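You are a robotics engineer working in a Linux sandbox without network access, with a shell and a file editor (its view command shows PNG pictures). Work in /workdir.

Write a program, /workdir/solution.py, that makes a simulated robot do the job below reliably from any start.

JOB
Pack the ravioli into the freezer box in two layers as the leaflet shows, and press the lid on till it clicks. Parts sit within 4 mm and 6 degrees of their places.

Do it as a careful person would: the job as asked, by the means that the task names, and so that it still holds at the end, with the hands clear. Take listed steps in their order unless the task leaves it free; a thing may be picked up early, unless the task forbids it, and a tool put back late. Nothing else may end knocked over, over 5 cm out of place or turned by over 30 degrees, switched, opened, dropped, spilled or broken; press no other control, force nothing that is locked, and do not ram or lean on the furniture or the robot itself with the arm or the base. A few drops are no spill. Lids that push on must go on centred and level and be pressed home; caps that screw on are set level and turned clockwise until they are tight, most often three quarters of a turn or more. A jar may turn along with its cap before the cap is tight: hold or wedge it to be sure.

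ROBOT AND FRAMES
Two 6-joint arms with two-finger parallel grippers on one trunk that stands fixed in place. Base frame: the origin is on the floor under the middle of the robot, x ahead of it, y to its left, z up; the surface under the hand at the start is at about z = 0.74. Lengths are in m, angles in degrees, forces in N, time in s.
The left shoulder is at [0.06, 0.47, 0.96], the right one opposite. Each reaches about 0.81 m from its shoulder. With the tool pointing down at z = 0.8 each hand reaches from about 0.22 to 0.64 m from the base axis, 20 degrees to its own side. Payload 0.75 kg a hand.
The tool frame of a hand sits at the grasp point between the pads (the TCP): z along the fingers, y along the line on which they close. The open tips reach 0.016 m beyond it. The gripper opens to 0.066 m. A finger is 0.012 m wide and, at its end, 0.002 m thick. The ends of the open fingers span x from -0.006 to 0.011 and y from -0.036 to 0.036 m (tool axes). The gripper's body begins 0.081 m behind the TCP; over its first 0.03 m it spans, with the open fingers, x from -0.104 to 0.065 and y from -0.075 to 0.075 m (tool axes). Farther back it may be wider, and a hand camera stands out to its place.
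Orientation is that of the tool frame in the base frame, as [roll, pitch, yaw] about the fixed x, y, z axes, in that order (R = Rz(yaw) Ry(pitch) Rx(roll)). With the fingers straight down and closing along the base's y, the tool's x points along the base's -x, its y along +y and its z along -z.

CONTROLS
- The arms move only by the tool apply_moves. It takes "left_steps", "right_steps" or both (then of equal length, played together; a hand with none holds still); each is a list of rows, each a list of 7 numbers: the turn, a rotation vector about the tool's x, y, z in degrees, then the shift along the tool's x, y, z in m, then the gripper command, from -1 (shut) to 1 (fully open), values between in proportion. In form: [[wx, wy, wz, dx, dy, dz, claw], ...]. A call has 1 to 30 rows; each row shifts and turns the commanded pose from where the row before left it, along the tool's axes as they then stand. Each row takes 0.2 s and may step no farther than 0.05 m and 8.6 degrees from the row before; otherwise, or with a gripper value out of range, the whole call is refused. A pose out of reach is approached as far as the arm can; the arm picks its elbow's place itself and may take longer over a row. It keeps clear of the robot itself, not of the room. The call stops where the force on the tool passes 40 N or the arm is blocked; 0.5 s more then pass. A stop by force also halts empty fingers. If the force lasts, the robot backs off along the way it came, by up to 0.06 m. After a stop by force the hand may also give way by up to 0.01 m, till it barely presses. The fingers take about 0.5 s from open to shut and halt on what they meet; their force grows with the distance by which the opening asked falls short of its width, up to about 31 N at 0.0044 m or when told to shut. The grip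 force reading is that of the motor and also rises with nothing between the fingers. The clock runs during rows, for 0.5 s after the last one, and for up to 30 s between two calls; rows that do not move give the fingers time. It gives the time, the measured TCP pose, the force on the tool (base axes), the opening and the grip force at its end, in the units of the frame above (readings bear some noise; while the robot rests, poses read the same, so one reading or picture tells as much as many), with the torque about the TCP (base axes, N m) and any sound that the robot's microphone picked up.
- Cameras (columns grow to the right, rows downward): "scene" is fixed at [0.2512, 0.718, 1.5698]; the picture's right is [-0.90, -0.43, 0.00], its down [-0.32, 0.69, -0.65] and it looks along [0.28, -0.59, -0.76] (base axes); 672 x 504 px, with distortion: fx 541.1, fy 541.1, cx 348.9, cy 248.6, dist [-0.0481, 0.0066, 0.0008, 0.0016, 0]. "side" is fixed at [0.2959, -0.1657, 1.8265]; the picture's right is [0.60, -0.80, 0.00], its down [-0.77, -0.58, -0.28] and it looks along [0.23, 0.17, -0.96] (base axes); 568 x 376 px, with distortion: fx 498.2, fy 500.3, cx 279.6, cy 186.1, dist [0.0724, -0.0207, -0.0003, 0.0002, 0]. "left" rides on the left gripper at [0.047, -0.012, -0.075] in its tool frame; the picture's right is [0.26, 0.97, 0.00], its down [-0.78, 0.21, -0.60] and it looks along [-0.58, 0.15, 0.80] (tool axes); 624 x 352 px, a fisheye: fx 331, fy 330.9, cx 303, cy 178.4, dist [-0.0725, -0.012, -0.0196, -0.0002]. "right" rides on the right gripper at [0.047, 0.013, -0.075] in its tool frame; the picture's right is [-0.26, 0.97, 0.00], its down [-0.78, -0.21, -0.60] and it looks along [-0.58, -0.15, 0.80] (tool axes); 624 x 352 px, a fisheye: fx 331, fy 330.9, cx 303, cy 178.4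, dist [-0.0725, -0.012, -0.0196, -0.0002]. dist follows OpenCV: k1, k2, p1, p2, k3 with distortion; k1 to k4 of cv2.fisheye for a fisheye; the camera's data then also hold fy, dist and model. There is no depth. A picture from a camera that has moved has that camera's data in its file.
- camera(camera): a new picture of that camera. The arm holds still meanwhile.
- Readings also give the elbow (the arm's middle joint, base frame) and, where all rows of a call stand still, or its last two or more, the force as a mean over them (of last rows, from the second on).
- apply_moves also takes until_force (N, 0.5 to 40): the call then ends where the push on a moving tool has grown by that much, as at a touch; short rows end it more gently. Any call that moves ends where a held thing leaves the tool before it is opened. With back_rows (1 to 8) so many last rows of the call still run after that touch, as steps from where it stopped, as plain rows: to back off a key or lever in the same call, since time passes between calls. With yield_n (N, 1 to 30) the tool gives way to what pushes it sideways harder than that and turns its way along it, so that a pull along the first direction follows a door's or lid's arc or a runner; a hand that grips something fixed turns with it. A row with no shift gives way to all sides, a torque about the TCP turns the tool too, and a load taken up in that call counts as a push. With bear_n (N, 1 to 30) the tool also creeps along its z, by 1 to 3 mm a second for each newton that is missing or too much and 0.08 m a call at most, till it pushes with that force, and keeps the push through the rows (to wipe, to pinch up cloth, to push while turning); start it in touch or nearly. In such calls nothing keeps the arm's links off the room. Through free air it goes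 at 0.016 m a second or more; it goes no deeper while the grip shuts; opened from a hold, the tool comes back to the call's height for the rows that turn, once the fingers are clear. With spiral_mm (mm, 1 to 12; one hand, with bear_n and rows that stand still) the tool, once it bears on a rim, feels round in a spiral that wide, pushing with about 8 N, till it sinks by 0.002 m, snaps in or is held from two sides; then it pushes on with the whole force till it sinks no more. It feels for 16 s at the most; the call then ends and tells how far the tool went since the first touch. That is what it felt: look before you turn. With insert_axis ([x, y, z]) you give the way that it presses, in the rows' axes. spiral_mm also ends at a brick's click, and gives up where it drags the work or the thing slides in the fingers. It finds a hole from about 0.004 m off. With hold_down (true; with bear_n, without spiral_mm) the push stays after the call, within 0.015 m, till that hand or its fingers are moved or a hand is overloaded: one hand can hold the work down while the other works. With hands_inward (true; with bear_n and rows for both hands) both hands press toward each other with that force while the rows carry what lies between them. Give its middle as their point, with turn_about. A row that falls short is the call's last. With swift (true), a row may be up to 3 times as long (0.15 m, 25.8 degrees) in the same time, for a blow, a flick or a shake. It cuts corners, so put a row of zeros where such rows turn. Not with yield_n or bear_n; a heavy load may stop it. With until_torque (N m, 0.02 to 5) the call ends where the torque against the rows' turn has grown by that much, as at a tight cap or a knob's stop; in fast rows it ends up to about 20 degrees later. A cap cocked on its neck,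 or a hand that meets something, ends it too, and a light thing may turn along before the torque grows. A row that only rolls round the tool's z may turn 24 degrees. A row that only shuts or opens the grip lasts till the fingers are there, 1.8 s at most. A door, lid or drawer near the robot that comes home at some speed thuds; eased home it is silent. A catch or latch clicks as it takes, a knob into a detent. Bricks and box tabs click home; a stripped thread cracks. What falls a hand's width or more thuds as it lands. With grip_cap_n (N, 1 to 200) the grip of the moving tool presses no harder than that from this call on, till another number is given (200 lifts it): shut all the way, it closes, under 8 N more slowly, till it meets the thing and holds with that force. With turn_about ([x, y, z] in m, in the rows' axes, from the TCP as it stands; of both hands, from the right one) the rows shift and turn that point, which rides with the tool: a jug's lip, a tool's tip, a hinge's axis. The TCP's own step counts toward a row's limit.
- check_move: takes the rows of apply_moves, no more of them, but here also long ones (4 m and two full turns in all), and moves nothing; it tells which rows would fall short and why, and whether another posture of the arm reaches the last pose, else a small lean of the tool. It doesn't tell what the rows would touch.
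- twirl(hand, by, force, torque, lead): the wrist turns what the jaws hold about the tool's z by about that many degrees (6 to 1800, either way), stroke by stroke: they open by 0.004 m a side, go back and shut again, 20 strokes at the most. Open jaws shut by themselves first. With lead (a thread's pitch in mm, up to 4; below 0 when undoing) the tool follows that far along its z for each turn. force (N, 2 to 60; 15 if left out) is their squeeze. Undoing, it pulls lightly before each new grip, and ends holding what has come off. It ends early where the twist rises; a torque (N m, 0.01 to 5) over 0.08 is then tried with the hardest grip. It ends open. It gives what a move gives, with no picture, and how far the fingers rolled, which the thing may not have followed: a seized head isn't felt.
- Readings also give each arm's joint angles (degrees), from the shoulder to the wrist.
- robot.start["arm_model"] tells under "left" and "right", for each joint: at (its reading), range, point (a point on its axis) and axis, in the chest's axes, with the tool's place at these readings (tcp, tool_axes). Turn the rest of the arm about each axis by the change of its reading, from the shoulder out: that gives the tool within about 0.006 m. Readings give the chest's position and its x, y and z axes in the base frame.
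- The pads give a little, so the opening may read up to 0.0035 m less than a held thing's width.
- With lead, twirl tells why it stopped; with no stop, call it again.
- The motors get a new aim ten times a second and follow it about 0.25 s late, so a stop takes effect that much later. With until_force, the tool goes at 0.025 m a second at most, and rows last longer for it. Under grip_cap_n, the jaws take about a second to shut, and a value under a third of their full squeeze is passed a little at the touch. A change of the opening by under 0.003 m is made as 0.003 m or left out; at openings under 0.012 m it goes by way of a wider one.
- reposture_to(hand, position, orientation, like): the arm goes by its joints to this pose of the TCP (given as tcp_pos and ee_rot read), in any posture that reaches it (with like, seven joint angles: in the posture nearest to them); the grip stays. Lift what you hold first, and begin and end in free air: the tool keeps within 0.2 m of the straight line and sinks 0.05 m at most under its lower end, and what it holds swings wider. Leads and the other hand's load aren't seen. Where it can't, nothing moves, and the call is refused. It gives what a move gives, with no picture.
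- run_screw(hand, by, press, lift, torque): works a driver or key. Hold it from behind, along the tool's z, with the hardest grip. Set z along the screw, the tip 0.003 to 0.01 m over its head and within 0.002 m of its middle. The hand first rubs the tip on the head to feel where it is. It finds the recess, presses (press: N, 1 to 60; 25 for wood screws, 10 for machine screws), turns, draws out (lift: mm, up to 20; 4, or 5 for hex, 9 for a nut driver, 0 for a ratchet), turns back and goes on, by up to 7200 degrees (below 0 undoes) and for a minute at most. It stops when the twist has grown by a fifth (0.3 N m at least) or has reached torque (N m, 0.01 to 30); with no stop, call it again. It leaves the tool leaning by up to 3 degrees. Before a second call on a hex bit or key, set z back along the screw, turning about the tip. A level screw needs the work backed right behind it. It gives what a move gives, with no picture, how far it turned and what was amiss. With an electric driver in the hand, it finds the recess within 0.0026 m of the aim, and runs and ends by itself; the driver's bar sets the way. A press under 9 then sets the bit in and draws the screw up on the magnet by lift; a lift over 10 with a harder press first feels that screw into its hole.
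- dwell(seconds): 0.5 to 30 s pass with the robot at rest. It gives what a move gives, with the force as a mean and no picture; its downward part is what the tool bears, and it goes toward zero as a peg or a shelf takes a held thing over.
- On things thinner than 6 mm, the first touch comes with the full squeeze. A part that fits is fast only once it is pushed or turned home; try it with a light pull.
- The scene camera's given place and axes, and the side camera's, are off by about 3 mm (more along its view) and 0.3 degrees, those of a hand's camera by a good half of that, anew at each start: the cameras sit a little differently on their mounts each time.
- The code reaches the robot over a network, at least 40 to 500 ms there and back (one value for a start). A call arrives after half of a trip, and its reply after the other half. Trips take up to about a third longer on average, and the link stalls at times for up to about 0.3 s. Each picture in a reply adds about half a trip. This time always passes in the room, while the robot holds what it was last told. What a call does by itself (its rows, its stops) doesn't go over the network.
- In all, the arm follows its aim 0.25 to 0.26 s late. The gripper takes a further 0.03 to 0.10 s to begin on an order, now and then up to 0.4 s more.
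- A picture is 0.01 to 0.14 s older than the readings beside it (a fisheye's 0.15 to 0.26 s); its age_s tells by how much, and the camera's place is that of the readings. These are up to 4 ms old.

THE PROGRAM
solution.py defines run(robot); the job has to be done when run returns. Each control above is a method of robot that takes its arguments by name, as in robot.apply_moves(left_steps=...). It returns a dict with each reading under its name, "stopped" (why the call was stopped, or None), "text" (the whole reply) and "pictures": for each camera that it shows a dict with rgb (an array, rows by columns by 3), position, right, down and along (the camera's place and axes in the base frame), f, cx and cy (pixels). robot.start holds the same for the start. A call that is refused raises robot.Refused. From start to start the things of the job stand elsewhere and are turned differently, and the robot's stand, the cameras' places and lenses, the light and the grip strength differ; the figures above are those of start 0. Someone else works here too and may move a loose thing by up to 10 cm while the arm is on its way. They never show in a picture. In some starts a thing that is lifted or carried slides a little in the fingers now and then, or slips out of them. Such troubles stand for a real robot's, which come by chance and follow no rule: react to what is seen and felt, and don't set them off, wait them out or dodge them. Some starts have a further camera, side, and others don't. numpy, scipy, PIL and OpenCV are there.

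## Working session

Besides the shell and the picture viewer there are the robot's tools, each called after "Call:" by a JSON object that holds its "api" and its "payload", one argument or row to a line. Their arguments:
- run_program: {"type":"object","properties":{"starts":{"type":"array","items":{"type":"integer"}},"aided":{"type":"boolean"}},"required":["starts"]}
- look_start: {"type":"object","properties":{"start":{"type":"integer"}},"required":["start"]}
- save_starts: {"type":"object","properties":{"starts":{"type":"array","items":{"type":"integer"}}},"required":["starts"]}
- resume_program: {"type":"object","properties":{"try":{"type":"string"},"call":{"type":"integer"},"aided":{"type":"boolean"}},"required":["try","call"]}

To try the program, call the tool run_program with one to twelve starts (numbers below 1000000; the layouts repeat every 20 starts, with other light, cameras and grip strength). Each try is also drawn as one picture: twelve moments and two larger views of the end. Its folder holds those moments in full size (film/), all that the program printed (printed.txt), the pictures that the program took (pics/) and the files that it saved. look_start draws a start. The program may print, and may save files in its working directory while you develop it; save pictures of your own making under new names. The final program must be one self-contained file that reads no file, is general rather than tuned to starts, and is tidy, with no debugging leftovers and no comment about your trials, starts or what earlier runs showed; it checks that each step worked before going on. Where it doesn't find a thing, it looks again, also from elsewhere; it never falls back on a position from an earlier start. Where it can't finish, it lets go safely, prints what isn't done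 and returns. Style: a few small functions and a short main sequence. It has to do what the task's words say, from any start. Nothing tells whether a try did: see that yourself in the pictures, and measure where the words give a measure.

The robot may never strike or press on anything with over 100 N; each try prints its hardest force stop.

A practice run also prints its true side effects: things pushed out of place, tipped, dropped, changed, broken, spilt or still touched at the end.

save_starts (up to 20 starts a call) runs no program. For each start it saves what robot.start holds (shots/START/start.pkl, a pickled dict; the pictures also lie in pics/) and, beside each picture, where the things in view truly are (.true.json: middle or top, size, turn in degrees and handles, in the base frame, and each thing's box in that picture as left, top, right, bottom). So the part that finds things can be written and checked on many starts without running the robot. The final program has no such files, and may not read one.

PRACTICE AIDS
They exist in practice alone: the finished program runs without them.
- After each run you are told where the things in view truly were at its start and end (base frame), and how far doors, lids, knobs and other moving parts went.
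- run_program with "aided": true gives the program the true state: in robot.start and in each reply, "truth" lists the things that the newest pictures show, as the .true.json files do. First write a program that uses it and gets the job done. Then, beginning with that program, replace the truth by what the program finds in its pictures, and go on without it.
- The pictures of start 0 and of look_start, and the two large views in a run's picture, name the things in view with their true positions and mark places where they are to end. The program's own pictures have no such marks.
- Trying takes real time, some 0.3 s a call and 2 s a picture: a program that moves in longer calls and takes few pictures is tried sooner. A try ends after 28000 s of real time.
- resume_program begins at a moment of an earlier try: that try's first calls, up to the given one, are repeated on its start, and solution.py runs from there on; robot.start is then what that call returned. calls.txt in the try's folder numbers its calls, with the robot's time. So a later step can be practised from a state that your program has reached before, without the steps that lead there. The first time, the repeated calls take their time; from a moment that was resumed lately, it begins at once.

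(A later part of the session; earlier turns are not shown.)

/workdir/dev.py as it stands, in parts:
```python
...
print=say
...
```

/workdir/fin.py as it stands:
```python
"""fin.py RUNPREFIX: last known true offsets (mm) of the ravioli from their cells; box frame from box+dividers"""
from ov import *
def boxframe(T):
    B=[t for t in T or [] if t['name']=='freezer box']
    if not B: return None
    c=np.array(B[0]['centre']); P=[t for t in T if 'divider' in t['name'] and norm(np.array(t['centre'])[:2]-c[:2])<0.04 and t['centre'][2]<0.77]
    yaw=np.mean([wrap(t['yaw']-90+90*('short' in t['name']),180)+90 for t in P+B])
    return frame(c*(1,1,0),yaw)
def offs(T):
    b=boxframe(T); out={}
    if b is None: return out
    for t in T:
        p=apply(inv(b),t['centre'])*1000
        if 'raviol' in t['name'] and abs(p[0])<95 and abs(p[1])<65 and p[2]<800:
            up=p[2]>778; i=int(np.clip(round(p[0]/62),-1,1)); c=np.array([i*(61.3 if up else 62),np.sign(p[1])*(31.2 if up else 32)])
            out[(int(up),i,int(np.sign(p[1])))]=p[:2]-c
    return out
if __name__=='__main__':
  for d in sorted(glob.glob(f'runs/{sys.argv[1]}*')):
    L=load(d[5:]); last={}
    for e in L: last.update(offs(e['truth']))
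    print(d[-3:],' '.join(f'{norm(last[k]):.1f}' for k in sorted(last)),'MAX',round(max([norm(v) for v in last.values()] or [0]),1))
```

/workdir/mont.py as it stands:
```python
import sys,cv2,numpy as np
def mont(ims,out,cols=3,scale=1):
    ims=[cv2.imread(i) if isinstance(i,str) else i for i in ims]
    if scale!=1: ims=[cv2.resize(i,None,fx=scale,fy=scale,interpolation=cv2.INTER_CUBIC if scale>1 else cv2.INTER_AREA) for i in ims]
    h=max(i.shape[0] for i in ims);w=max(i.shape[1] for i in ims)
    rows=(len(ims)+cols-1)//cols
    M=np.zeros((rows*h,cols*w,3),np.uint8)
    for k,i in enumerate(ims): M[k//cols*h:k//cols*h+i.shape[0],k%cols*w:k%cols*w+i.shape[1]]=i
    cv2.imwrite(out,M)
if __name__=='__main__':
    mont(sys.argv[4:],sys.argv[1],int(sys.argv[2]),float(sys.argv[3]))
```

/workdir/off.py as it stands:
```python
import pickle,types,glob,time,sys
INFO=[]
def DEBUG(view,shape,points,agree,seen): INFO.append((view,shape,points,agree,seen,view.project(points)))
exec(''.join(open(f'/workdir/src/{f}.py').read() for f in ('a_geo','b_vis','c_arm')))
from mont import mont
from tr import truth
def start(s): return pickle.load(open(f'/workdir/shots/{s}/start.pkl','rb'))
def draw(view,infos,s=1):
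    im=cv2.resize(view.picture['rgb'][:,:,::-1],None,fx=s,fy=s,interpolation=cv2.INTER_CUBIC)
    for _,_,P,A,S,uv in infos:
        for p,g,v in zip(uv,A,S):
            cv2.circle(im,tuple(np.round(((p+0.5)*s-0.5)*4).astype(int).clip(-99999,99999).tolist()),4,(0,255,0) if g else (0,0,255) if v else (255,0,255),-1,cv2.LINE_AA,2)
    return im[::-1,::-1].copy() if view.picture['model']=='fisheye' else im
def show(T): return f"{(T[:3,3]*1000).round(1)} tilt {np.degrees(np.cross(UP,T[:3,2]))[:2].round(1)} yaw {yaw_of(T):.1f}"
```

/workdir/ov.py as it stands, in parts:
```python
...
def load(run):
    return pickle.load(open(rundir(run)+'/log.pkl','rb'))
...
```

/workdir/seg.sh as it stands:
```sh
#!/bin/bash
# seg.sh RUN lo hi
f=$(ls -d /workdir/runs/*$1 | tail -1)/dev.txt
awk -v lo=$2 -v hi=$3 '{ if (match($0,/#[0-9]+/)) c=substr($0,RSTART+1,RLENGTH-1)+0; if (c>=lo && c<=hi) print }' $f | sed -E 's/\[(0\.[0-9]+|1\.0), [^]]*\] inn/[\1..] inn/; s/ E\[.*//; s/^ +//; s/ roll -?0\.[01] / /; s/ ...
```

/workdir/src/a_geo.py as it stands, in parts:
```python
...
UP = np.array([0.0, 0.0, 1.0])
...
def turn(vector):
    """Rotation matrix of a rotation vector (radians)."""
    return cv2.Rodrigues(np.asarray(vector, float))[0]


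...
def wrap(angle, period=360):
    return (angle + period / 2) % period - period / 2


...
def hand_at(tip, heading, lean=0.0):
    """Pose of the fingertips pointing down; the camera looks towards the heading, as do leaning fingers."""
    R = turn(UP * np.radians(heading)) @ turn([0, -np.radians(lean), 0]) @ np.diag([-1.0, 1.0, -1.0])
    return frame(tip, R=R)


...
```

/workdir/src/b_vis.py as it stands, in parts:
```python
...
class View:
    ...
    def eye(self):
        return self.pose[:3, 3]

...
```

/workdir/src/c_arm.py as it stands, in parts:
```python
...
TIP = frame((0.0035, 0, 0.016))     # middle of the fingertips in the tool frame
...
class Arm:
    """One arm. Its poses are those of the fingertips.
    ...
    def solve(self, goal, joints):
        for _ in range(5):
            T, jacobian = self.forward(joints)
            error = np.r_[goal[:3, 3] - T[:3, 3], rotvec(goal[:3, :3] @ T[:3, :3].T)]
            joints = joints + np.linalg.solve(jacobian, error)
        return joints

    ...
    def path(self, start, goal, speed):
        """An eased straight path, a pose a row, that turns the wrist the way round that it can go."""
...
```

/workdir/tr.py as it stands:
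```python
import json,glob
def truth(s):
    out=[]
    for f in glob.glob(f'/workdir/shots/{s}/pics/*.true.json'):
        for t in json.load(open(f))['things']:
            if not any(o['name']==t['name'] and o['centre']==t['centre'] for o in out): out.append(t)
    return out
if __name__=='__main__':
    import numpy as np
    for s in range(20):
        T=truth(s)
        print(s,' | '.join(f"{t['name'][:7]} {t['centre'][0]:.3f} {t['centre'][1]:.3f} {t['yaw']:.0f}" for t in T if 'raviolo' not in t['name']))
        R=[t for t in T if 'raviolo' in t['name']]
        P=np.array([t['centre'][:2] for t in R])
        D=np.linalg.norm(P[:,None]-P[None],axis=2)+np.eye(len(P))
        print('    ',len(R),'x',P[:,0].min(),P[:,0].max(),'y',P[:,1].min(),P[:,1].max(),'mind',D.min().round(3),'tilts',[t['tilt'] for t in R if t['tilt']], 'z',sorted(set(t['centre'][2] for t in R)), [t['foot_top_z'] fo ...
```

```bash
cd /workdir && ./seg.sh 018_start123 312 356 140
```

```text
mv#314 r to [ 581.7 -377.6 821.9] hd -135.2 lean -17.0 off [-2.9 0.6 -3. ] r[ 0.7 0.7 -0.1] F[0.6, -0.8, 0.4] st 0.35
spot#315 box [ 548.5 -439.6 752.1] y89.8 [0.53..] inn[-0.2 0.5 0.3] TRUE [ 541 -441 779] y90 t0
mv#316 r to [ 581.7 -377.4 787.7] hd -135.2 lean -17.0 off [-0.2 -2.6 -1.7] r[-0.2 0.1 0.2] F[-0.4, -0.7, 1.5] st 0.35
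mv#317 r to [ 581.7 -377.4 767.7] hd -135.2 lean -17.0 off [1.4 0.6 1.3] r[-0. -0.2 0.1] F[0.9, -0.3, 1.2] st 0.35
mv#318 r to [ 581.7 -377.4 767.7] hd -135.2 lean -17.0 off [0.9 0.9 0.5] r[ 0.1 -0.1 -0.1] F[-0.1, 0.5, 1.0] st 0.35
mv#319 r to [ 581.7 -377.4 767.7] hd -135.2 lean -17.0 off [-1.3 0.7 -1.3] r[ 0.1 0.2 -0. ] F[3.0, 0.9, 0.9] st 0.35
at [0.7 1.3 2.2] t[ 0.2 -0.2] y-23.4
grip#320 right 0.0385 {} -> w 0.0388 F 0.1 at [ 580.2 -376.8 766.7] hd -135.7 lean -16.8 roll -0.4
mv#321 r to [ 580.2 -376.8 831.7] hd -135.7 lean -16.8 roll -0.4 off [1. 0.2 2. ] r[-0.1 -0.5 0.5] F[0.8, 0.5, -3.2] st 0.36
grip#322 right 0.0660 {} -> w 0.0657 F 0.0 at [ 581.5 -376.4 834.7] hd -135.1 lean -17.1 roll 0.0
spot#323 box [ 548.2 -439.6 752.1] y89.9 [0.65..] inn[-0.4 0.3 0. ] TRUE [ 540 -440 779] y90 t0
spot#323 orange raviolo [ 576.9 -373.7 755.8] y66.5 [0.62..] inn[-2.9 3.5 -0.6] TRUE [ 569 -375 765] y-59 t0
misfit orange raviolo [ 3.9 3.4 -0.4] y-23.4
the orange raviolo is off its place
mv#324 l to [424.3 215.5 959. ] hd -34.9 lean -0.0 off [0.1 0.2 1. ] r[ 0.3 -0.2 0.1] F[-3.3, 3.0, -1.2] st 0.00
mv#326 r to [ 477. -444.1 905. ] hd 3.6 lean -0.0 off [-1.1 -1.4 0. ] r[-0.1 -0.4 -0.4] F[5.3, -0.4, -0.5] st 0.00
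spot#327 box [ 548.5 -439.7 752. ] y90.2 [0.78..] inn[ 0.2 -0.1 -0.1] TRUE [ 540 -440 779] y90 t0
mv#328 r to [ 506.7 -386.8 909. ] hd 10.5 lean -0.0 off [-0.9 1.3 -0.8] r[ 0.2 0.1 -0.1] F[-4.4, 0.0, -1.3] st 0.00
spot#329 orange raviolo [ 577.7 -373.8 755.9] y66.7 [0.8..] inn[ 0.7 -0.1 -0.2] TRUE [ 569 -375 765] y-59 t0
misfit orange raviolo [ 3.8 2.6 -0.1] y-23.5
mv#331 r to [ 577.7 -373.8 818.2] hd -134.8 lean -17.0 off [ 1. -0.3 -1.1] r[-0. 0.2 0. ] F[0.9, -0.6, 1.7] st 0.35
spot#332 orange raviolo [ 576.7 -373.8 755.8] y66.4 [0.74] inn[-1. -0.1 -0.2] TRUE [ 569 -375 765] y-59 t0
grip#333 right 0.0400 {} -> w 0.0407 F 0.1 at [ 576.8 -372.9 814.3] hd -134.6 lean -16.7 roll -0.3
mv#334 r to [ 576.7 -373.8 781.1] hd -135.2 lean -17.0 off [ 1.5 -0.6 2.8] r[-0.1 -0.2 -0.2] F[0.5, 0.7, 2.1] st 0.36
spot#335 orange raviolo [ 576.3 -374. 755.8] y66.3 [0.42..] inn[-0.4 -0.4 -0. ] TRUE [ 569 -375 765] y-59 t0
mv#336 r to [ 576.3 -374. 763.1] hd -135.3 lean -17.0 off [ 3.6 -1.6 7.2] r[ 0.4 -0.7 -0.5] F[1.3, 0.5, 8.0] st 0.36
mv#337 r to [ 576.3 -374. 763.1] hd -135.3 lean -17.0 off [ 3.8 -1.9 6.7] r[ 0.3 -0.8 -0.7] F[-0.1, 0.3, 12.9] st 0.36
something holds the right hand up
grip#338 right 0.0457 {} -> w 0.0445 F 0.0 at [ 580.6 -376.4 769.5] hd -135.9 lean -17.8 roll 0.4
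mv#339 r to [ 580.6 -376.4 854.7] hd -135.9 lean -17.8 roll 0.4 off [ -3.7 2. -11.9] r[-0.6 1.6 0.8] F[0.7, -0.4, -2.1] st 0.37
grip#340 right 0.0660 {} -> w 0.0661 F 0.1 at [ 576.7 -374.4 844. ] hd -135.2 lean -16.2 roll -0.3
mv#341 l to [424.3 215.5 959. ] hd -34.9 lean -0.0 off [-0.3 -1.3 -3.9] r[ 0.1 0.1 -0. ] F[1.1, -0.9, 1.7] st 0.00
mv#343 r to [ 477.2 -444.1 905. ] hd 3.6 lean -0.0 off [-0.7 0.8 0.4] r[ 0.1 -0.6 0.5] F[5.0, 0.5, 0.3] st 0.00
spot#344 box [ 545.7 -438.3 751.9] y90.9 [0.79..] inn[-2.9 1.4 -0.1] TRUE [ 538 -439 779] y91 t0
mv#345 r to [ 506.1 -387.1 908.9] hd 10.5 lean -0.0 off [ 1.4 -0.4 -0.9] r[-0.2 0.2 -0.7] F[-4.8, -0.3, -0.8] st 0.00
spot#346 orange raviolo [ 574.8 -372.5 755.8] y66.6 [0.81..] inn[-1.7 1.6 -0.3] TRUE [ 566 -373 765] y-58 t0
misfit orange raviolo [ 3.4 1.9 -0.1] y-24.2
mv#348 r to [ 574.8 -372.5 818.1] hd -134.1 lean -17.0 off [-1.5 0.5 -0.5] r[0.3 0.3 0.3] F[2.1, -0.5, 1.2] st 0.33
spot#349 orange raviolo [ 574.2 -372.5 755.8] y66.5 [0.66..] inn[-0.8 -0. -0.2] TRUE [ 566 -373 765] y-58 t0
grip#350 right 0.0400 {} -> w 0.0391 F 0.1 at [ 571.3 -370.5 815. ] hd -133.8 lean -17.1 roll -0.6
mv#351 r to [ 574.2 -372.5 781.1] hd -134.3 lean -17.0 off [ 2.4 -0.4 2. ] r[-0.2 -0.3 -0. ] F[-0.1, 0.1, 1.0] st 0.33
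spot#352 orange raviolo [ 573.9 -372.7 755.7] y66.3 [0.36..] inn[-0.3 -0.4 -0.1] TRUE [ 566 -373 765] y-58 t0
mv#353 r to [ 573.9 -372.7 763. ] hd -134.5 lean -17.0 off [ 4.2 -1.1 6. ] r[ 0.3 -0.6 -0.5] F[1.1, -0.4, 7.1] st 0.34
mv#354 r to [ 573.9 -372.7 763. ] hd -134.5 lean -17.0 off [ 4.8 -1.5 5.2] r[ 0.1 -1. -0.6] F[3.1, 0.0, 12.5] st 0.34
something holds the right hand up
grip#355 right 0.0441 {} -> w 0.0426 F 0.1 at [ 578.7 -374.5 768.2] hd -135.0 lean -17.8 roll 0.7
mv#356 r to [ 578.7 -374.5 855. ] hd -135.0 lean -17.8 roll 0.7 off [-4.5 1.4 -7.4] r[-0.4 1.5 0.9] F[0.2, -0.1, -3.0] st 0.35
```

```bash
cd /workdir && cat > lay.py <<'E'
"""lay.py PREFIX: per lay: 'at' and misfit in hand axes (forward, left), true offset"""
from fin import *
import re
rows=[]
for d in sorted(glob.glob(f'runs/{sys.argv[1]}*')):
    L=open(d+'/dev.txt').read().split('\n'); P={e['call']:e['truth'] for e in load(d[5:])}
    for i,l in enumerate(L):
        if not l.startswith('at ['): continue
        at=np.array(re.search(r'\[(.*?)\]',l)[1].split(),float); tilt=np.array(re.search(r't\[(.*?)\]',l[3:])[1].split(),float)
        mv=[x for x in L[i-4:i] if 'mv#' in x][-1]; hd=float(re.search(r'hd (\S+)',mv)[1]); st=float(mv.split()[-1]); goal=np.array(re.search(r'to \[(.*?)\]',mv)[1].split(),float)
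        S=L[i:i+9]; mis=[x for x in S if x.startswith('misfit')]; bx=[x for x in S if 'spot#' in x and ' box ' in x]
        if not mis or not bx: continue
        m=np.array(re.search(r'\[(.*?)\]',mis[0])[1].split(),float); yaw=float(re.search(r'\] y(\S+)',bx[0])[1]); call=int(re.search(r'#(\d+)',bx[0])[1])
        B=np.array(re.search(r'box +\[(.*?)\]',bx[0])[1].split(),float); binn=np.array(re.search(r'inn\[(.*?)\]',bx[0])[1].split(),float)
        R=turn(UP*np.radians(yaw-hd)); Rw=turn(UP*np.radians(-hd)); yb=wrap(yaw-90,180)+90
        c=turn(UP*np.radians(-yb))@(goal-B); up=int(goal[2]>780); key=(up,int(np.clip(round(c[0]/62),-1,1)),int(np.sign(c[1])))
        tr=offs(P.get(call)).get(key); tr=(turn(UP*np.radians(yb-hd))@np.r_[tr,0])[:2] if tr is not None else np.full(2,np.nan)
        rows.append((key,d[-3:],call,round(wrap(hd-yb)),st,(R@at),(R@m)[:2],tr,(Rw@binn)[:2]))
if __name__=='__main__':
    for r in sorted(rows,key=lambda r:r[:2]):
        if norm(r[6])>float(sys.argv[2]) or norm(r[7])>float(sys.argv[2])+0.5: print(*r[:5],'at',r[5].round(1),'mis',r[6].round(1),'true',r[7].round(1),'box',r[8].round(1))
    for key in sorted({r[0] for r in rows}):
        A=[r for r in rows if r[0]==key]; f=lambda k:(np.nanmean([r[k] for r in A],0).round(1),np.nanstd([r[k] for r in A],0).round(1))
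        print(key,len(A),'hd',round(np.mean([r[3]%360 for r in A])),'at',*f(5),'mis',*f(6),'true',*f(7),'box',*f(8))
E
python3 lay.py 018 2.3 | sed 's/  */ /g; s/\[ /[/g'
```

```text
(0, -1, -1) 126 148 45 0.0 at [1.8 -0.2 3.4] mis [2.4 -0.1] true [2.8 1.4] box [0. -0.3]
(0, -1, 1) 121 216 -45 0.0 at [0.3 -0.7 3.3] mis [0.1 -1.6] true [-0. -2.8] box [0.2 0.2]
(0, 0, -1) 124 226 70 0.39 at [1.9 1.5 1.2] mis [1.5 1.3] true [2.4 2.1] box [0. -1.9]
(0, 0, 1) 122 310 -90 0.0 at [3.2 0.3 4.7] mis [3.4 0.3] true [4. 0.5] box [-0.1 0.2]
(0, 0, 1) 123 271 -90 0.0 at [0.9 -1.8 3.8] mis [0.6 -2.4] true [-0. -2.] box [0. 0.]
(0, 0, 1) 124 269 -90 0.0 at [2.2 -0.1 5.9] mis [2.4 -0.9] true [2. -0.9] box [0. 0.1]
(0, 0, 1) 131 231 -90 0.0 at [2.5 -0.2 5. ] mis [2.6 -1.2] true [2. -2.] box [0.5 0.4]
(0, 1, -1) 123 323 135 0.35 at [0.4 -1.4 2.2] mis [-0.3 -5.2] true [0. -4.2] box [0.1 -0.5]
(1, -1, -1) 120 451 45 0.0 at [0.1 -0.3 0. ] mis [-0.3 4.2] true [0.4 4.2] box [0. 0.]
(1, -1, -1) 120 475 45 0.0 at [0.8 -0. 0.9] mis [0.2 -2.3] true [0.4 -1.5] box [0.1 -0.1]
(1, -1, -1) 121 456 45 0.0 at [0.5 -0.1 1.3] mis [-1.5 -4.9] true [-0.7 -3.3] box [0.1 -0.3]
(1, -1, -1) 122 492 45 0.0 at [0.1 1.1 0.5] mis [-1.6 -4.7] true [-1. -4.5] box [-0.2 -0.1]
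(1, -1, -1) 122 516 45 0.0 at [-0.3 -0.3 0.4] mis [-1.6 -2.9] true [-1.7 -2.1] box [0.2 -0.3]
(1, -1, -1) 128 441 45 0.0 at [0.5 -0.8 1.2] mis [1.6 2.5] true [1.3 3.1] box [0.1 -0.1]
(1, -1, 1) 124 479 -45 0.0 at [1.2 -1.3 2.8] mis [1.5 -1.8] true [1.4 -0.2] box [-0.1 -0.1]
(1, 0, -1) 124 544 70 0.39 at [0.3 -0.8 1.2] mis [-0.8 -6.8] true [-0.7 -6.3] box [0.3 -0.1]
(1, 0, -1) 127 503 65 0.38 at [0.3 0.7 0.5] mis [2. 2.4] true [0.9 1. ] box [0.6 0.6]
(1, 1, -1) 128 612 144 0.43 at [-0.9 -0.8 0.9] mis [-0.3 2.9] true [nan nan] box [0.1 -0. ]
(1, 1, 1) 130 671 -144 0.92 at [0.5 0. 0.9] mis [0.3 3.3] true [0.3 2.4] box [0.1 0.4]
(0, -1, -1) 11 hd 45 at [0.3 -0.2 3.9] [0.9 0.7 0.5] mis [0.3 -0.5] [1. 0.8] true [0.1 0.1] [1.3 0.9] box [0.3 -0.1] [0.2 0.2]
(0, -1, 1) 11 hd 315 at [0.2 -0.2 3.7] [0.7 0.5 0.9] mis [-0. -0.3] [0.7 0.8] true [-0.4 -0.8] [0.8 1. ] box [0.3 0.1] [0.5 0.3]
(0, 0, -1) 10 hd 74 at [0.4 0.3 3.3] [0.8 0.7 0.9] mis [-0. -0.1] [1. 1.2] true [0.4 0.6] [1.2 1. ] box [0. -1.1] [0.1 1. ]
(0, 0, 1) 11 hd 265 at [0.6 -0.2 3.8] [1.5 0.8 1.3] mis [0.8 -0.5] [1.3 1.1] true [0.4 -0.4] [1.5 1.1] box [-0. -0.1] [0.2 0.7]
(0, 1, -1) 10 hd 142 at [-0.5 -0. 4.1] [0.8 0.9 0.9] mis [-0.2 -0.9] [0.6 1.8] true [-0.1 -1.7] [0.7 1.3] box [-0.4 0.4] [1.2 1.1]
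(0, 1, 1) 9 hd 223 at [-0.1 0.3 3.7] [0.7 0.4 0.9] mis [0. 0.2] [0.8 0.6] true [-0.2 0. ] [1.2 0.6] box [0. -0.1] [0.2 0.3]
(1, -1, -1) 13 hd 45 at [0. 0.1 0.8] [0.5 0.5 0.4] mis [-0.4 -0.7] [1.1 2.6] true [-0.2 -0.3] [1. 2.4] box [0.1 -0.1] [0.1 0.2]
(1, -1, 1) 10 hd 315 at [0.2 -0.2 1.2] [0.5 0.6 0.8] mis [0.3 -0.6] [0.5 0.8] true [0.4 -0.3] [0.7 0.8] box [0. 0.1] [0.2 0.1]
(1, 0, -1) 9 hd 75 at [0.1 0.1 1.1] [0.6 0.6 0.7] mis [0.1 -0.2] [0.8 2.5] true [0. -0.] [0.6 2.3] box [0.2 -0. ] [0.2 0.2]
(1, 0, 1) 8 hd 264 at [-0.3 -0. 0.8] [0.7 0.4 0.9] mis [0. -0.2] [0.9 0.5] true [-0.2 -0.1] [1.1 0.6] box [-0. 0.4] [0.3 1. ]
(1, 1, -1) 9 hd 143 at [-0.3 -0.2 1. ] [0.5 0.4 0.7] mis [-0. -0.1] [0.9 1.2] true [-0.3 0. ] [0.9 0.8] box [0.1 -0.1] [0.1 0.2]
(1, 1, 1) 9 hd 222 at [-0.1 0.1 1.1] [0.6 0.3 0.5] mis [-0. 0.4] [0.7 1.1] true [-0.2 -0.1] [0.6 1.3] box [0. -0.1] [0.1 0.2]
```

```bash
cd /workdir && cat > t33.py <<'E'
import re,glob,numpy as np,sys
rows=[]
for d in sorted(glob.glob('runs/01[78]*')):
    L=open(d+'/dev.txt').read().split('\n')
    for i,l in enumerate(L):
        if not l.startswith('at ['): continue
        at=np.array(re.search(r'\[(.*?)\]',l)[1].split(),float); tilt=np.array(re.search(r't\[(.*?)\]',l[3:])[1].split(),float)
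        S=L[i:i+9]; mis=[x for x in S if x.startswith('misfit')]; bx=[x for x in S if 'spot#' in x and ' box ' in x]
        if not mis or not bx: continue
        mv=[x for x in L[i-4:i] if 'mv#' in x][-1]; hd=float(re.search(r'hd (\S+)',mv)[1]); goal=np.array(re.search(r'to \[(.*?)\]',mv)[1].split(),float); off=np.array(re.search(r'off \[(.*?)\]',mv)[1].split(),float)
        m=np.array(re.search(r'\[(.*?)\]',mis[0])[1].split(),float); yaw=float(re.search(r'\] y(\S+)',bx[0])[1]); B=np.array(re.search(r'box +\[(.*?)\]',bx[0])[1].split(),float)
        a=np.radians(yaw-hd); lat=np.sin(a)*(m-at)[0]+np.cos(a)*(m-at)[1]; fw=np.cos(a)*(m-at)[0]-np.sin(a)*(m-at)[1]
        up=goal[2]>780; tips=goal[2]+off[2]-B[2]-(29 if up else 4)-at[2]
        g=[x for x in L[:i] if 'grip#' in x and 'right 0.0000' in x][-1]; w=float(re.search(r'w (\S+)',g)[1]); F=float(re.search(r' F (\S+)',g)[1])
        o=L[i+1]; ask=float(o.split()[2]); got=float(re.search(r'w (\S+)',o)[1]); P=np.array(re.search(r'at \[(.*?)\]',o)[1].split(),float)-goal-off; h=np.radians(hd)
        rows.append((round(lat,1),round(fw,1),d[-3:],o.split()[0][5:],'U' if up else 'L','tips',round(tips,1),'z',at[2],'tilt',round(np.hypot(*tilt),1),'w',w,F,ask,got,'hand',round(-np.sin(h)*P[0]+np.cos(h)*P[1],1),round(P[2],1)))
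rows.sort(key=lambda r:-abs(r[0]))
for r in rows[:20]: print(*r)
print(len(rows),'median tips',np.percentile([r[6] for r in rows],[5,25,50,75,95]))
for k in 'LU': print(k,np.percentile([abs(r[0]) for r in rows if r[4]==k],[50,75,90,95]))
print([ (r[6],r[0]) for r in sorted(rows,key=lambda r:r[6])[:25]])
E
python3 t33.py | sed 's/np.float64(\([^)]*\))/\1/g'
```

```text
-5.9 -1.1 124 541 U tips 6.1 z 1.2 tilt 0.1 w 0.032 3.3 0.0459 0.0457 hand 0.2 0.0
-5.8 -1.7 122 489 U tips 6.0 z 0.5 tilt 0.3 w 0.0314 1.9 0.0454 0.0455 hand 0.5 -0.6
-4.8 -2.0 121 453 U tips 5.8 z 1.3 tilt 0.2 w 0.0321 2.4 0.0461 0.0462 hand 0.4 0.2
4.5 -0.4 120 448 U tips 6.2 z -0.0 tilt 0.1 w 0.0315 3.6 0.0455 0.0455 hand -0.1 0.1
-3.7 -0.8 123 320 L tips 8.1 z 2.2 tilt 0.3 w 0.0319 3.1 0.0385 0.0388 hand -0.1 0.3
3.7 0.7 128 609 U tips 6.2 z 0.9 tilt 0.4 w 0.0326 1.6 0.0457 0.0454 hand 0.6 -0.1
3.3 1.1 128 438 U tips 6.3 z 1.2 tilt 0.2 w 0.0322 2.5 0.0459 0.0458 hand 1.1 -0.7
3.3 -0.2 130 668 U tips 5.3 z 0.9 tilt 0.3 w 0.0325 3.3 0.0462 0.0457 hand 0.4 -0.3
-2.6 -1.3 122 513 U tips 5.4 z 0.4 tilt 0.2 w 0.0314 3.1 0.0454 0.0451 hand 0.0 -0.0
-2.3 -0.4 100 246 L tips 7.5 z 3.9 tilt 0.2 w 0.0311 4.2 0.0381 0.0382 hand -0.0 -0.2
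-2.3 -0.8 104 204 L tips 6.0 z 3.3 tilt 0.2 w 0.0323 2.8 0.0393 0.0384 hand -2.0 -0.3
-2.3 -0.6 120 472 U tips 5.7 z 0.9 tilt 0.2 w 0.0318 2.8 0.0458 0.0458 hand 0.2 -0.1
-2.2 1.2 121 341 L tips 8.7 z 5.2 tilt 0.2 w 0.0319 4.4 0.0389 0.0391 hand 0.0 0.2
-2.2 -1.0 130 255 L tips 8.8 z 2.2 tilt 0.4 w 0.0313 3.2 0.0383 0.0383 hand -0.3 1.8
-2.0 0.7 122 379 L tips 6.9 z 5.4 tilt 0.2 w 0.0326 1.7 0.0388 0.0389 hand 0.6 1.3
-1.8 0.5 100 286 L tips 7.8 z 2.1 tilt 0.5 w 0.0317 3.6 0.0385 0.0385 hand 1.1 0.8
1.8 -0.0 110 308 L tips 7.1 z 1.8 tilt 0.4 w 0.0314 3.7 0.0384 0.0381 hand 0.2 -0.1
1.8 -2.1 118 341 L tips 9.4 z 3.5 tilt 0.2 w 0.0312 3.4 0.0382 0.0382 hand 0.8 2.0
-1.8 -0.1 124 500 U tips 6.9 z 0.3 tilt 0.4 w 0.0319 3.5 0.0459 0.0458 hand 0.2 -1.1
1.8 -0.1 126 327 L tips 8.0 z 2.9 tilt 0.4 w 0.0322 4.6 0.0389 0.0372 hand 0.5 0.4
163 median tips [5.71 6.7  7.1  7.8  8.99]
L [0.6  1.1  1.66 1.96]
U [0.7   1.3   3.3   4.545]
[(5.1, 1.3), (5.3, 3.3), (5.3, -0.1), (5.4, -2.6), (5.5, -0.4), (5.6, -1.0), (5.7, -2.3), (5.7, 0.7), (5.7, -0.6), (5.8, -4.8), (5.8, 0.8), (5.9, -1.1), (5.9, -0.8), (5.9, 0.2), (6.0, -5.8), (6.0, -2.3), (6.1, -5.9), (6.1, -1.3), (6.1, -0.9), (6.1, -0.1), (6.2, 4.5), (6.2, 3.7), (6.3, 3.3), (6.4, 0.5), (6.5, -1.1)]
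```

```bash
cd /workdir && ./seg.sh 018_start122 631 637 140; echo; ./seg.sh 018_start126 442 448 140; for a in 120:205:209 122:260:264 122:655:660 130:357:362 121:8:10 121:35:38; do IFS=: read s lo hi <<< "$a"; echo "== $a"; ./seg.sh 018_start$s $lo $hi 120 | grep -v "^misfit"; done
```

```text
mv#631 r to [ 420.6 -355.1 904.8] hd 17.7 lean -0.0 off [ 0.3 1.4 -0.3] r[-0. -0.2 0. ] F[4.0, 1.9, -0.3] st 0.00
mv#632 l to [367.2 316.4 959. ] hd -26.6 lean -0.0 off [-1.4 1.4 -3.9] r[ 0.4 0.9 -0. ] F[-2.1, 1.9, -1.3] st 0.00
spot#633 pink raviolo [341.3 397.4 750.5] t[-13.1 2.7] y-1.1 [0.0..] inn[-112.4 124.2 -1.5] TRUE [343 410 757] y-31 t23
mv#634 l to [324.6 401.7 817.8] hd -14.5 lean 30.0 off [ 0.1 -1. -0.2] r[-0.4 -0.1 0.6] F[0.6, -0.2, 2.7] st 0.00
spot#635 pink raviolo [342.2 399.4 748.9] t[-21.9 5.3] y-1.3 [0.97] inn[ 1.3 2. -1.5] TRUE [343 410 757] y-31 t23
a move was refused: row 2 steps farther than a row can; nothing moved
grip#636 left 0.0709 {} -> w 0.0659 F 0.0 at [324. 400.9 817.2] hd -14.2 lean 30.1 roll -0.2
mv#637 l to [324. 400.9 854.4] hd -14.2 lean 30.1 roll -0.2 off [ 2.9 -3.8 3.4] r[-0.5 -0.7 -0.6] F[0.1, -0.8, -3.4] st 0.00

spot#442 green raviolo NOT SEEN [451.9 321.3 752. ] y-0.1 [0.0..] inn[0. 0. 0.] TRUE [463 180 761] y-18 t0
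mv#443 l to [352.3 276.5 986. ] hd 24.2 lean -0.0 off [-0.2 -0. -2.1] r[ 0.2 0.3 -0.2] F[-2.5, 2.3, -0.9] st 0.00
spot#444 green raviolo [302.5 403.9 751.9] y-0.2 [0.0..] inn[-149.3 82.7 -0.2] TRUE [303 411 761] y163 t0
mv#445 l to [285.8 408.5 819.2] hd -15.2 lean 30.0 off [ 1.4 -2. 0.9] r[-0.5 -0.3 0.3] F[0.6, -0.5, 0.9] st 0.00
spot#446 green raviolo [303.6 405.9 751.9] y-0.3 [0.92] inn[1.9 2.1 0.3] TRUE [303 411 761] y163 t0
a move was refused: row 1 steps farther than a row can; nothing moved
grip#447 left 0.0708 {} -> w 0.0658 F 0.0 at [286.4 406.3 819.1] hd -15.3 lean 30.6 roll -0.2
mv#448 l to [286.4 406.3 855.2] hd -15.3 lean 30.6 roll -0.2 off [ 2.2 -1.4 4.7] r[-0.3 -1.3 -0.4] F[0.3, 0.4, -3.9] st 0.00
== 120:205:209
spot#205 orange raviolo [492.9 452.9 746.4] t[-22.3 3.1] y-0.2 [0.99] inn[ 0.3 -0.4 0.4] TRUE [489 452 757] y-160 t22
mv#206 l to [492.9 452.9 753.7] hd -89.5 lean 15.0 off [-0.4 0.2 0.8] r[ 0.2 -0.1 -0.1] F[0.7, -0.1, 2.4] st 0.00
grip#207 left 0.0000 {'grip_cap_n': 3} -> w 0.0318 F 2.6 at [492.5 453.3 753.7] hd -89.2 lean 15.1 roll 0.1
!! call 208 stopped: stopped in row 5 (left hand): the held thing left the tool; the commanded pose is now the measured 
the left arm met something
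the orange raviolo slipped out of the fingers
== 122:260:264
grip#260 left 0.0000 {'grip_cap_n': 3} -> w 0.0318 F 2.7 at [390.3 208.5 757.3] hd -40.8 lean 14.9 roll 0.0
mv#261 l to [390.3 208.5 787.3] hd -40.8 lean 14.9 off [ 1.4 -3. 4.2] r[-0.3 -0.6 -0.1] F[0.5, -0.6, -3.4] st 0.00
!! call 263 stopped: stopped in row 7 (left hand): the held thing left the tool; the commanded pose is now the measured 
!! call 263 heard: thud
!! call 263 text: ['heard: thud']
the orange raviolo slipped out of the fingers
grip#264 left 0.0120 {} -> w 0.0118 F 0.1 at [373.8 168.9 851. ] hd -42.1 lean 14.9 roll 0.3
== 122:655:660
mv#655 l to [342.4 399.4 757.2] hd -89.5 lean 15.0 off [ 2.7 -0.2 -0.3] r[-0. -0. -0.] F[-2.7, 0.9, 1.3] st 0.00
grip#656 left 0.0000 {'grip_cap_n': 3} -> w 0.0318 F 2.9 at [346.2 398.3 756.8] hd -89.4 lean 15.1 roll 0.3
mv#657 l to [346.2 398.3 786.8] hd -89.4 lean 15.1 roll 0.3 off [-0.8 0. 1.7] r[-0. -0.4 -0.4] F[0.5, -0.6, -2.9] st 0.0
!! call 659 stopped: stopped in row 26 (left hand): the held thing left the tool; the commanded pose is now the measured
the left arm met something
the pink raviolo slipped out of the fingers
== 130:357:362
mv#357 l to [363.6 364.8 759. ] hd 0.1 lean 15.0 off [-0.2 -0.5 1. ] r[ 0.1 -0.2 0.2] F[0.9, -0.2, 1.6] st 0.00
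grip#358 left 0.0000 {'grip_cap_n': 3} -> w 0.0316 F 2.0 at [362.6 364. 758.9] hd 0.2 lean 15.2 roll -0.1
mv#359 l to [362.6 364. 788.9] hd 0.2 lean 15.2 off [ 4. -1.7 3.3] r[-0.1 -0.4 0.5] F[-1.4, 0.0, -3.4] st 0.00
!! call 361 stopped: stopped in row 24 (left hand): the held thing left the tool; the commanded pose is now the measured
the left arm met something
the orange raviolo slipped out of the fingers
== 121:8:10
mv#8 r to [ 548.7 -260.4 766. ] hd 88.9 lean -0.0 off [-0.5 0.5 -1.4] r[ 0.2 -0.1 -0.1] F[-2.8, -1.4, 1.1] st 0.00
grip#9 right 0.0000 {'grip_cap_n': 31} -> w 0.013 F 33.3 at [ 547.7 -260.3 763.1] hd 88.9 lean 0.1 roll 0.1
!! call 10 stopped: stopped in row 5 (right hand): the held thing left the tool; the commanded pose is now the measured 
the lid slipped out of the fingers
== 121:35:38
spot#35 box [527.8 -23.7 751.8] y20.7 [0.62..] inn[ 0.3 -0.4 0.2] TRUE [526 -20 779] y21 t0
mv#36 r to [438.9 -57.3 785.8] hd -69.3 lean -5.0 off [-1.3 0.2 0.4] r[-0.1 0.1 0.1] F[0.2, 0.1, 1.5] st 0.12
grip#37 right 0.0000 {'grip_cap_n': 31} -> w 0.0023 F 32.4 at [437.6 -57.1 785.7] hd -69.2 lean -5.0 roll -0.1
!! call 38 stopped: stopped in row 6 (right hand): the held thing left the tool; the commanded pose is now the measured 
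the box slipped out of the fingers
```

```bash
cd /workdir && ./seg.sh 018_start125 196 213 150; cat runs/018_start122/calls.txt | sed -n '659,661p' | cut -c1-250
```

```text
spot#196 orange raviolo [633. 203.5 738.9] t[2.6 9.8] y0.1 [0.88] inn[-1. -1.2 1.7] TRUE [632 221 749] y7 t0
mv#197 l to [633. 203.5 801.2] hd -20.0 lean 20.0 off [0.3 2.1 1.1] r[ 0. -0.4 -0.1] F[-5.6, 2.5, 0.5] st 0.37
spot#198 orange raviolo [633.5 203.5 738.8] t[2.5 8.8] y0.4 [0.84] inn[ 0.5 0.1 -0.1] TRUE [632 221 749] y7 t0
grip#199 left 0.0400 {} -> w 0.039 F 0.1 at [634.3 205.2 802.2] hd -20.0 lean 20.1 roll 0.2
mv#200 l to [633.5 203.5 764.1] hd -19.7 lean 20.0 off [-0.3 1.4 -2.3] r[-0. -0. -0.1] F[-0.8, -0.2, 0.9] st 0.34
spot#201 orange raviolo NOT SEEN [633.5 203.5 738.8] t[2.5 8.8] y0.4 [0.0..] inn[0. 0. 0.] TRUE [721 229 749] y5 t0
the orange raviolo is not where it was
grip#202 left 0.0440 {} -> w 0.0441 F 0.0 at [632.7 204. 761.2] hd -19.6 lean 20.1 roll 0.2
mv#203 l to [632.7 204. 854.5] hd -19.6 lean 20.1 roll 0.2 off [ 0. -1.5 -0.1] r[-0.4 0.2 -0.1] F[1.5, -0.9, -2.0] st 0.50
grip#204 left 0.0660 {} -> w 0.066 F 0.0 at [633.3 202.2 858. ] hd -19.6 lean 20.1 roll -0.3
mv#205 l to [370.8 310. 959. ] hd -27.2 lean -0.0 off [-1.3 2.3 -0.4] r[-0.3 -0.8 -0. ] F[2.9, -2.2, -0.5] st 0.00
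mv#206 r to [ 425.8 -359.4 905. ] hd 16.8 lean -0.0 off [-1. 0.1 1.5] r[-0. -0.1 -0. ] F[-0.5, -1.0, -2.0] st 0.00
spot#207 box [ 494.5 -338.6 751.9] y88.5 [0.81..] inn[ 0.1 0. -0.3] TRUE [ 489 -347 779] y88 t0
mv#208 r to [ 426.2 -359.3 904.9] hd 16.8 lean -0.0 off [ 0.7 0.7 -3.8] r[-0.1 0.2 -0. ] F[-4.2, -0.5, 0.5] st 0.00
mv#209 l to [568.7 233.6 893. ] hd -24.9 lean -0.0 off [-0.6 -2.2 -3. ] r[ 0.2 0.7 -0. ] F[-6.5, 3.3, -0.5] st 0.82
spot#210 orange raviolo [726.3 208.3 734.6] t[0.9 8. ] y0.5 [0.0..] inn[93.1 5.4 -5.7] TRUE [721 229 749] y5 t0
mv#211 l to [710.2 214.7 801.9] hd -21.4 lean 30.0 off [ 0.6 2.8 -2. ] r[ 0.5 0.1 -0.3] F[1.8, -0.5, 2.3] st 1.05
spot#212 orange raviolo [723.4 208.6 738.3] t[1.2 8. ] y0.3 [0.92] inn[-2.8 -0. 3.9] TRUE [721 229 749] y5 t0
the orange raviolo is out of reach
grip#213 left 0.0710 {} -> w 0.066 F 0.0 at [710.5 217.8 798.5] hd -21.8 lean 29.7 roll 0.5
659 1240.4 s apply_moves
660 1243.2 s apply_moves
661 1244.9 s apply_moves
```

```bash
cd /workdir && cat > t34.py <<'E'
from off import *
class R: start=start(6)
a=Arm(R,'left',np.eye(4)); m=R.start['arm_model']['left']; print(np.array(m['range']).tolist(), (a.points-a.shoulder).round(3).tolist())
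for dist in (0.2,0.24,0.28,0.32,0.38,0.45,0.55,0.65):
    row=[]
    for z in (0.76,0.82):
      for lean in (-17,0,15,30):
        j=a.joints.copy(); goal=hand_at((0.06+dist*np.cos(-.3),0.47+dist*np.sin(-.3),z),np.degrees(-.3),lean)
        for p in a.path(a.pose,goal,0.1): j=a.solve(p@inv(TIP),j)
        row.append(f"{np.degrees(j[4]):4.0f}/{np.degrees(j[2]):3.0f}")
    print(dist,*row)
E
python3 t34.py
```

```text
[[-175.0, 175.0], [-104.0, 70.0], [0.0, 0.0], [2.0, 178.0], [-175.0, 175.0], [-105.0, 126.0], [-175.0, 175.0]] [[0.0, 0.0, -0.048], [0.0, 0.0, 0.0], [0.065, -0.055, 0.294], [0.218, -0.184, 0.298], [0.295, -0.248, 0.3], [0.293, -0.247, 0.195]]
0.2   43/139   23/152    1/163   31/173   57/137   40/149   24/160    4/171
0.24   47/130   26/144    4/155  -24/165   59/129   41/141   23/153    1/164
0.28   52/121   30/135    8/147   19/158   63/120   43/133   24/145    1/156
0.32   57/112   34/127   12/139  -14/150   66/111   46/125   26/137    3/149
0.38   65/ 96   41/113   19/126    6/137   73/ 95   51/111   30/124    6/136
0.45   76/ 74   50/ 94   27/109    2/122   83/ 73   58/ 93   36/108   12/121
0.55   98/ 31   67/ 59   41/ 81   15/ 97  103/ 31   75/ 57   49/ 79   23/ 96
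0.65   98/ 31   82/ 31   66/ 31   33/ 63  102/ 31   87/ 31   72/ 31   39/ 62
```

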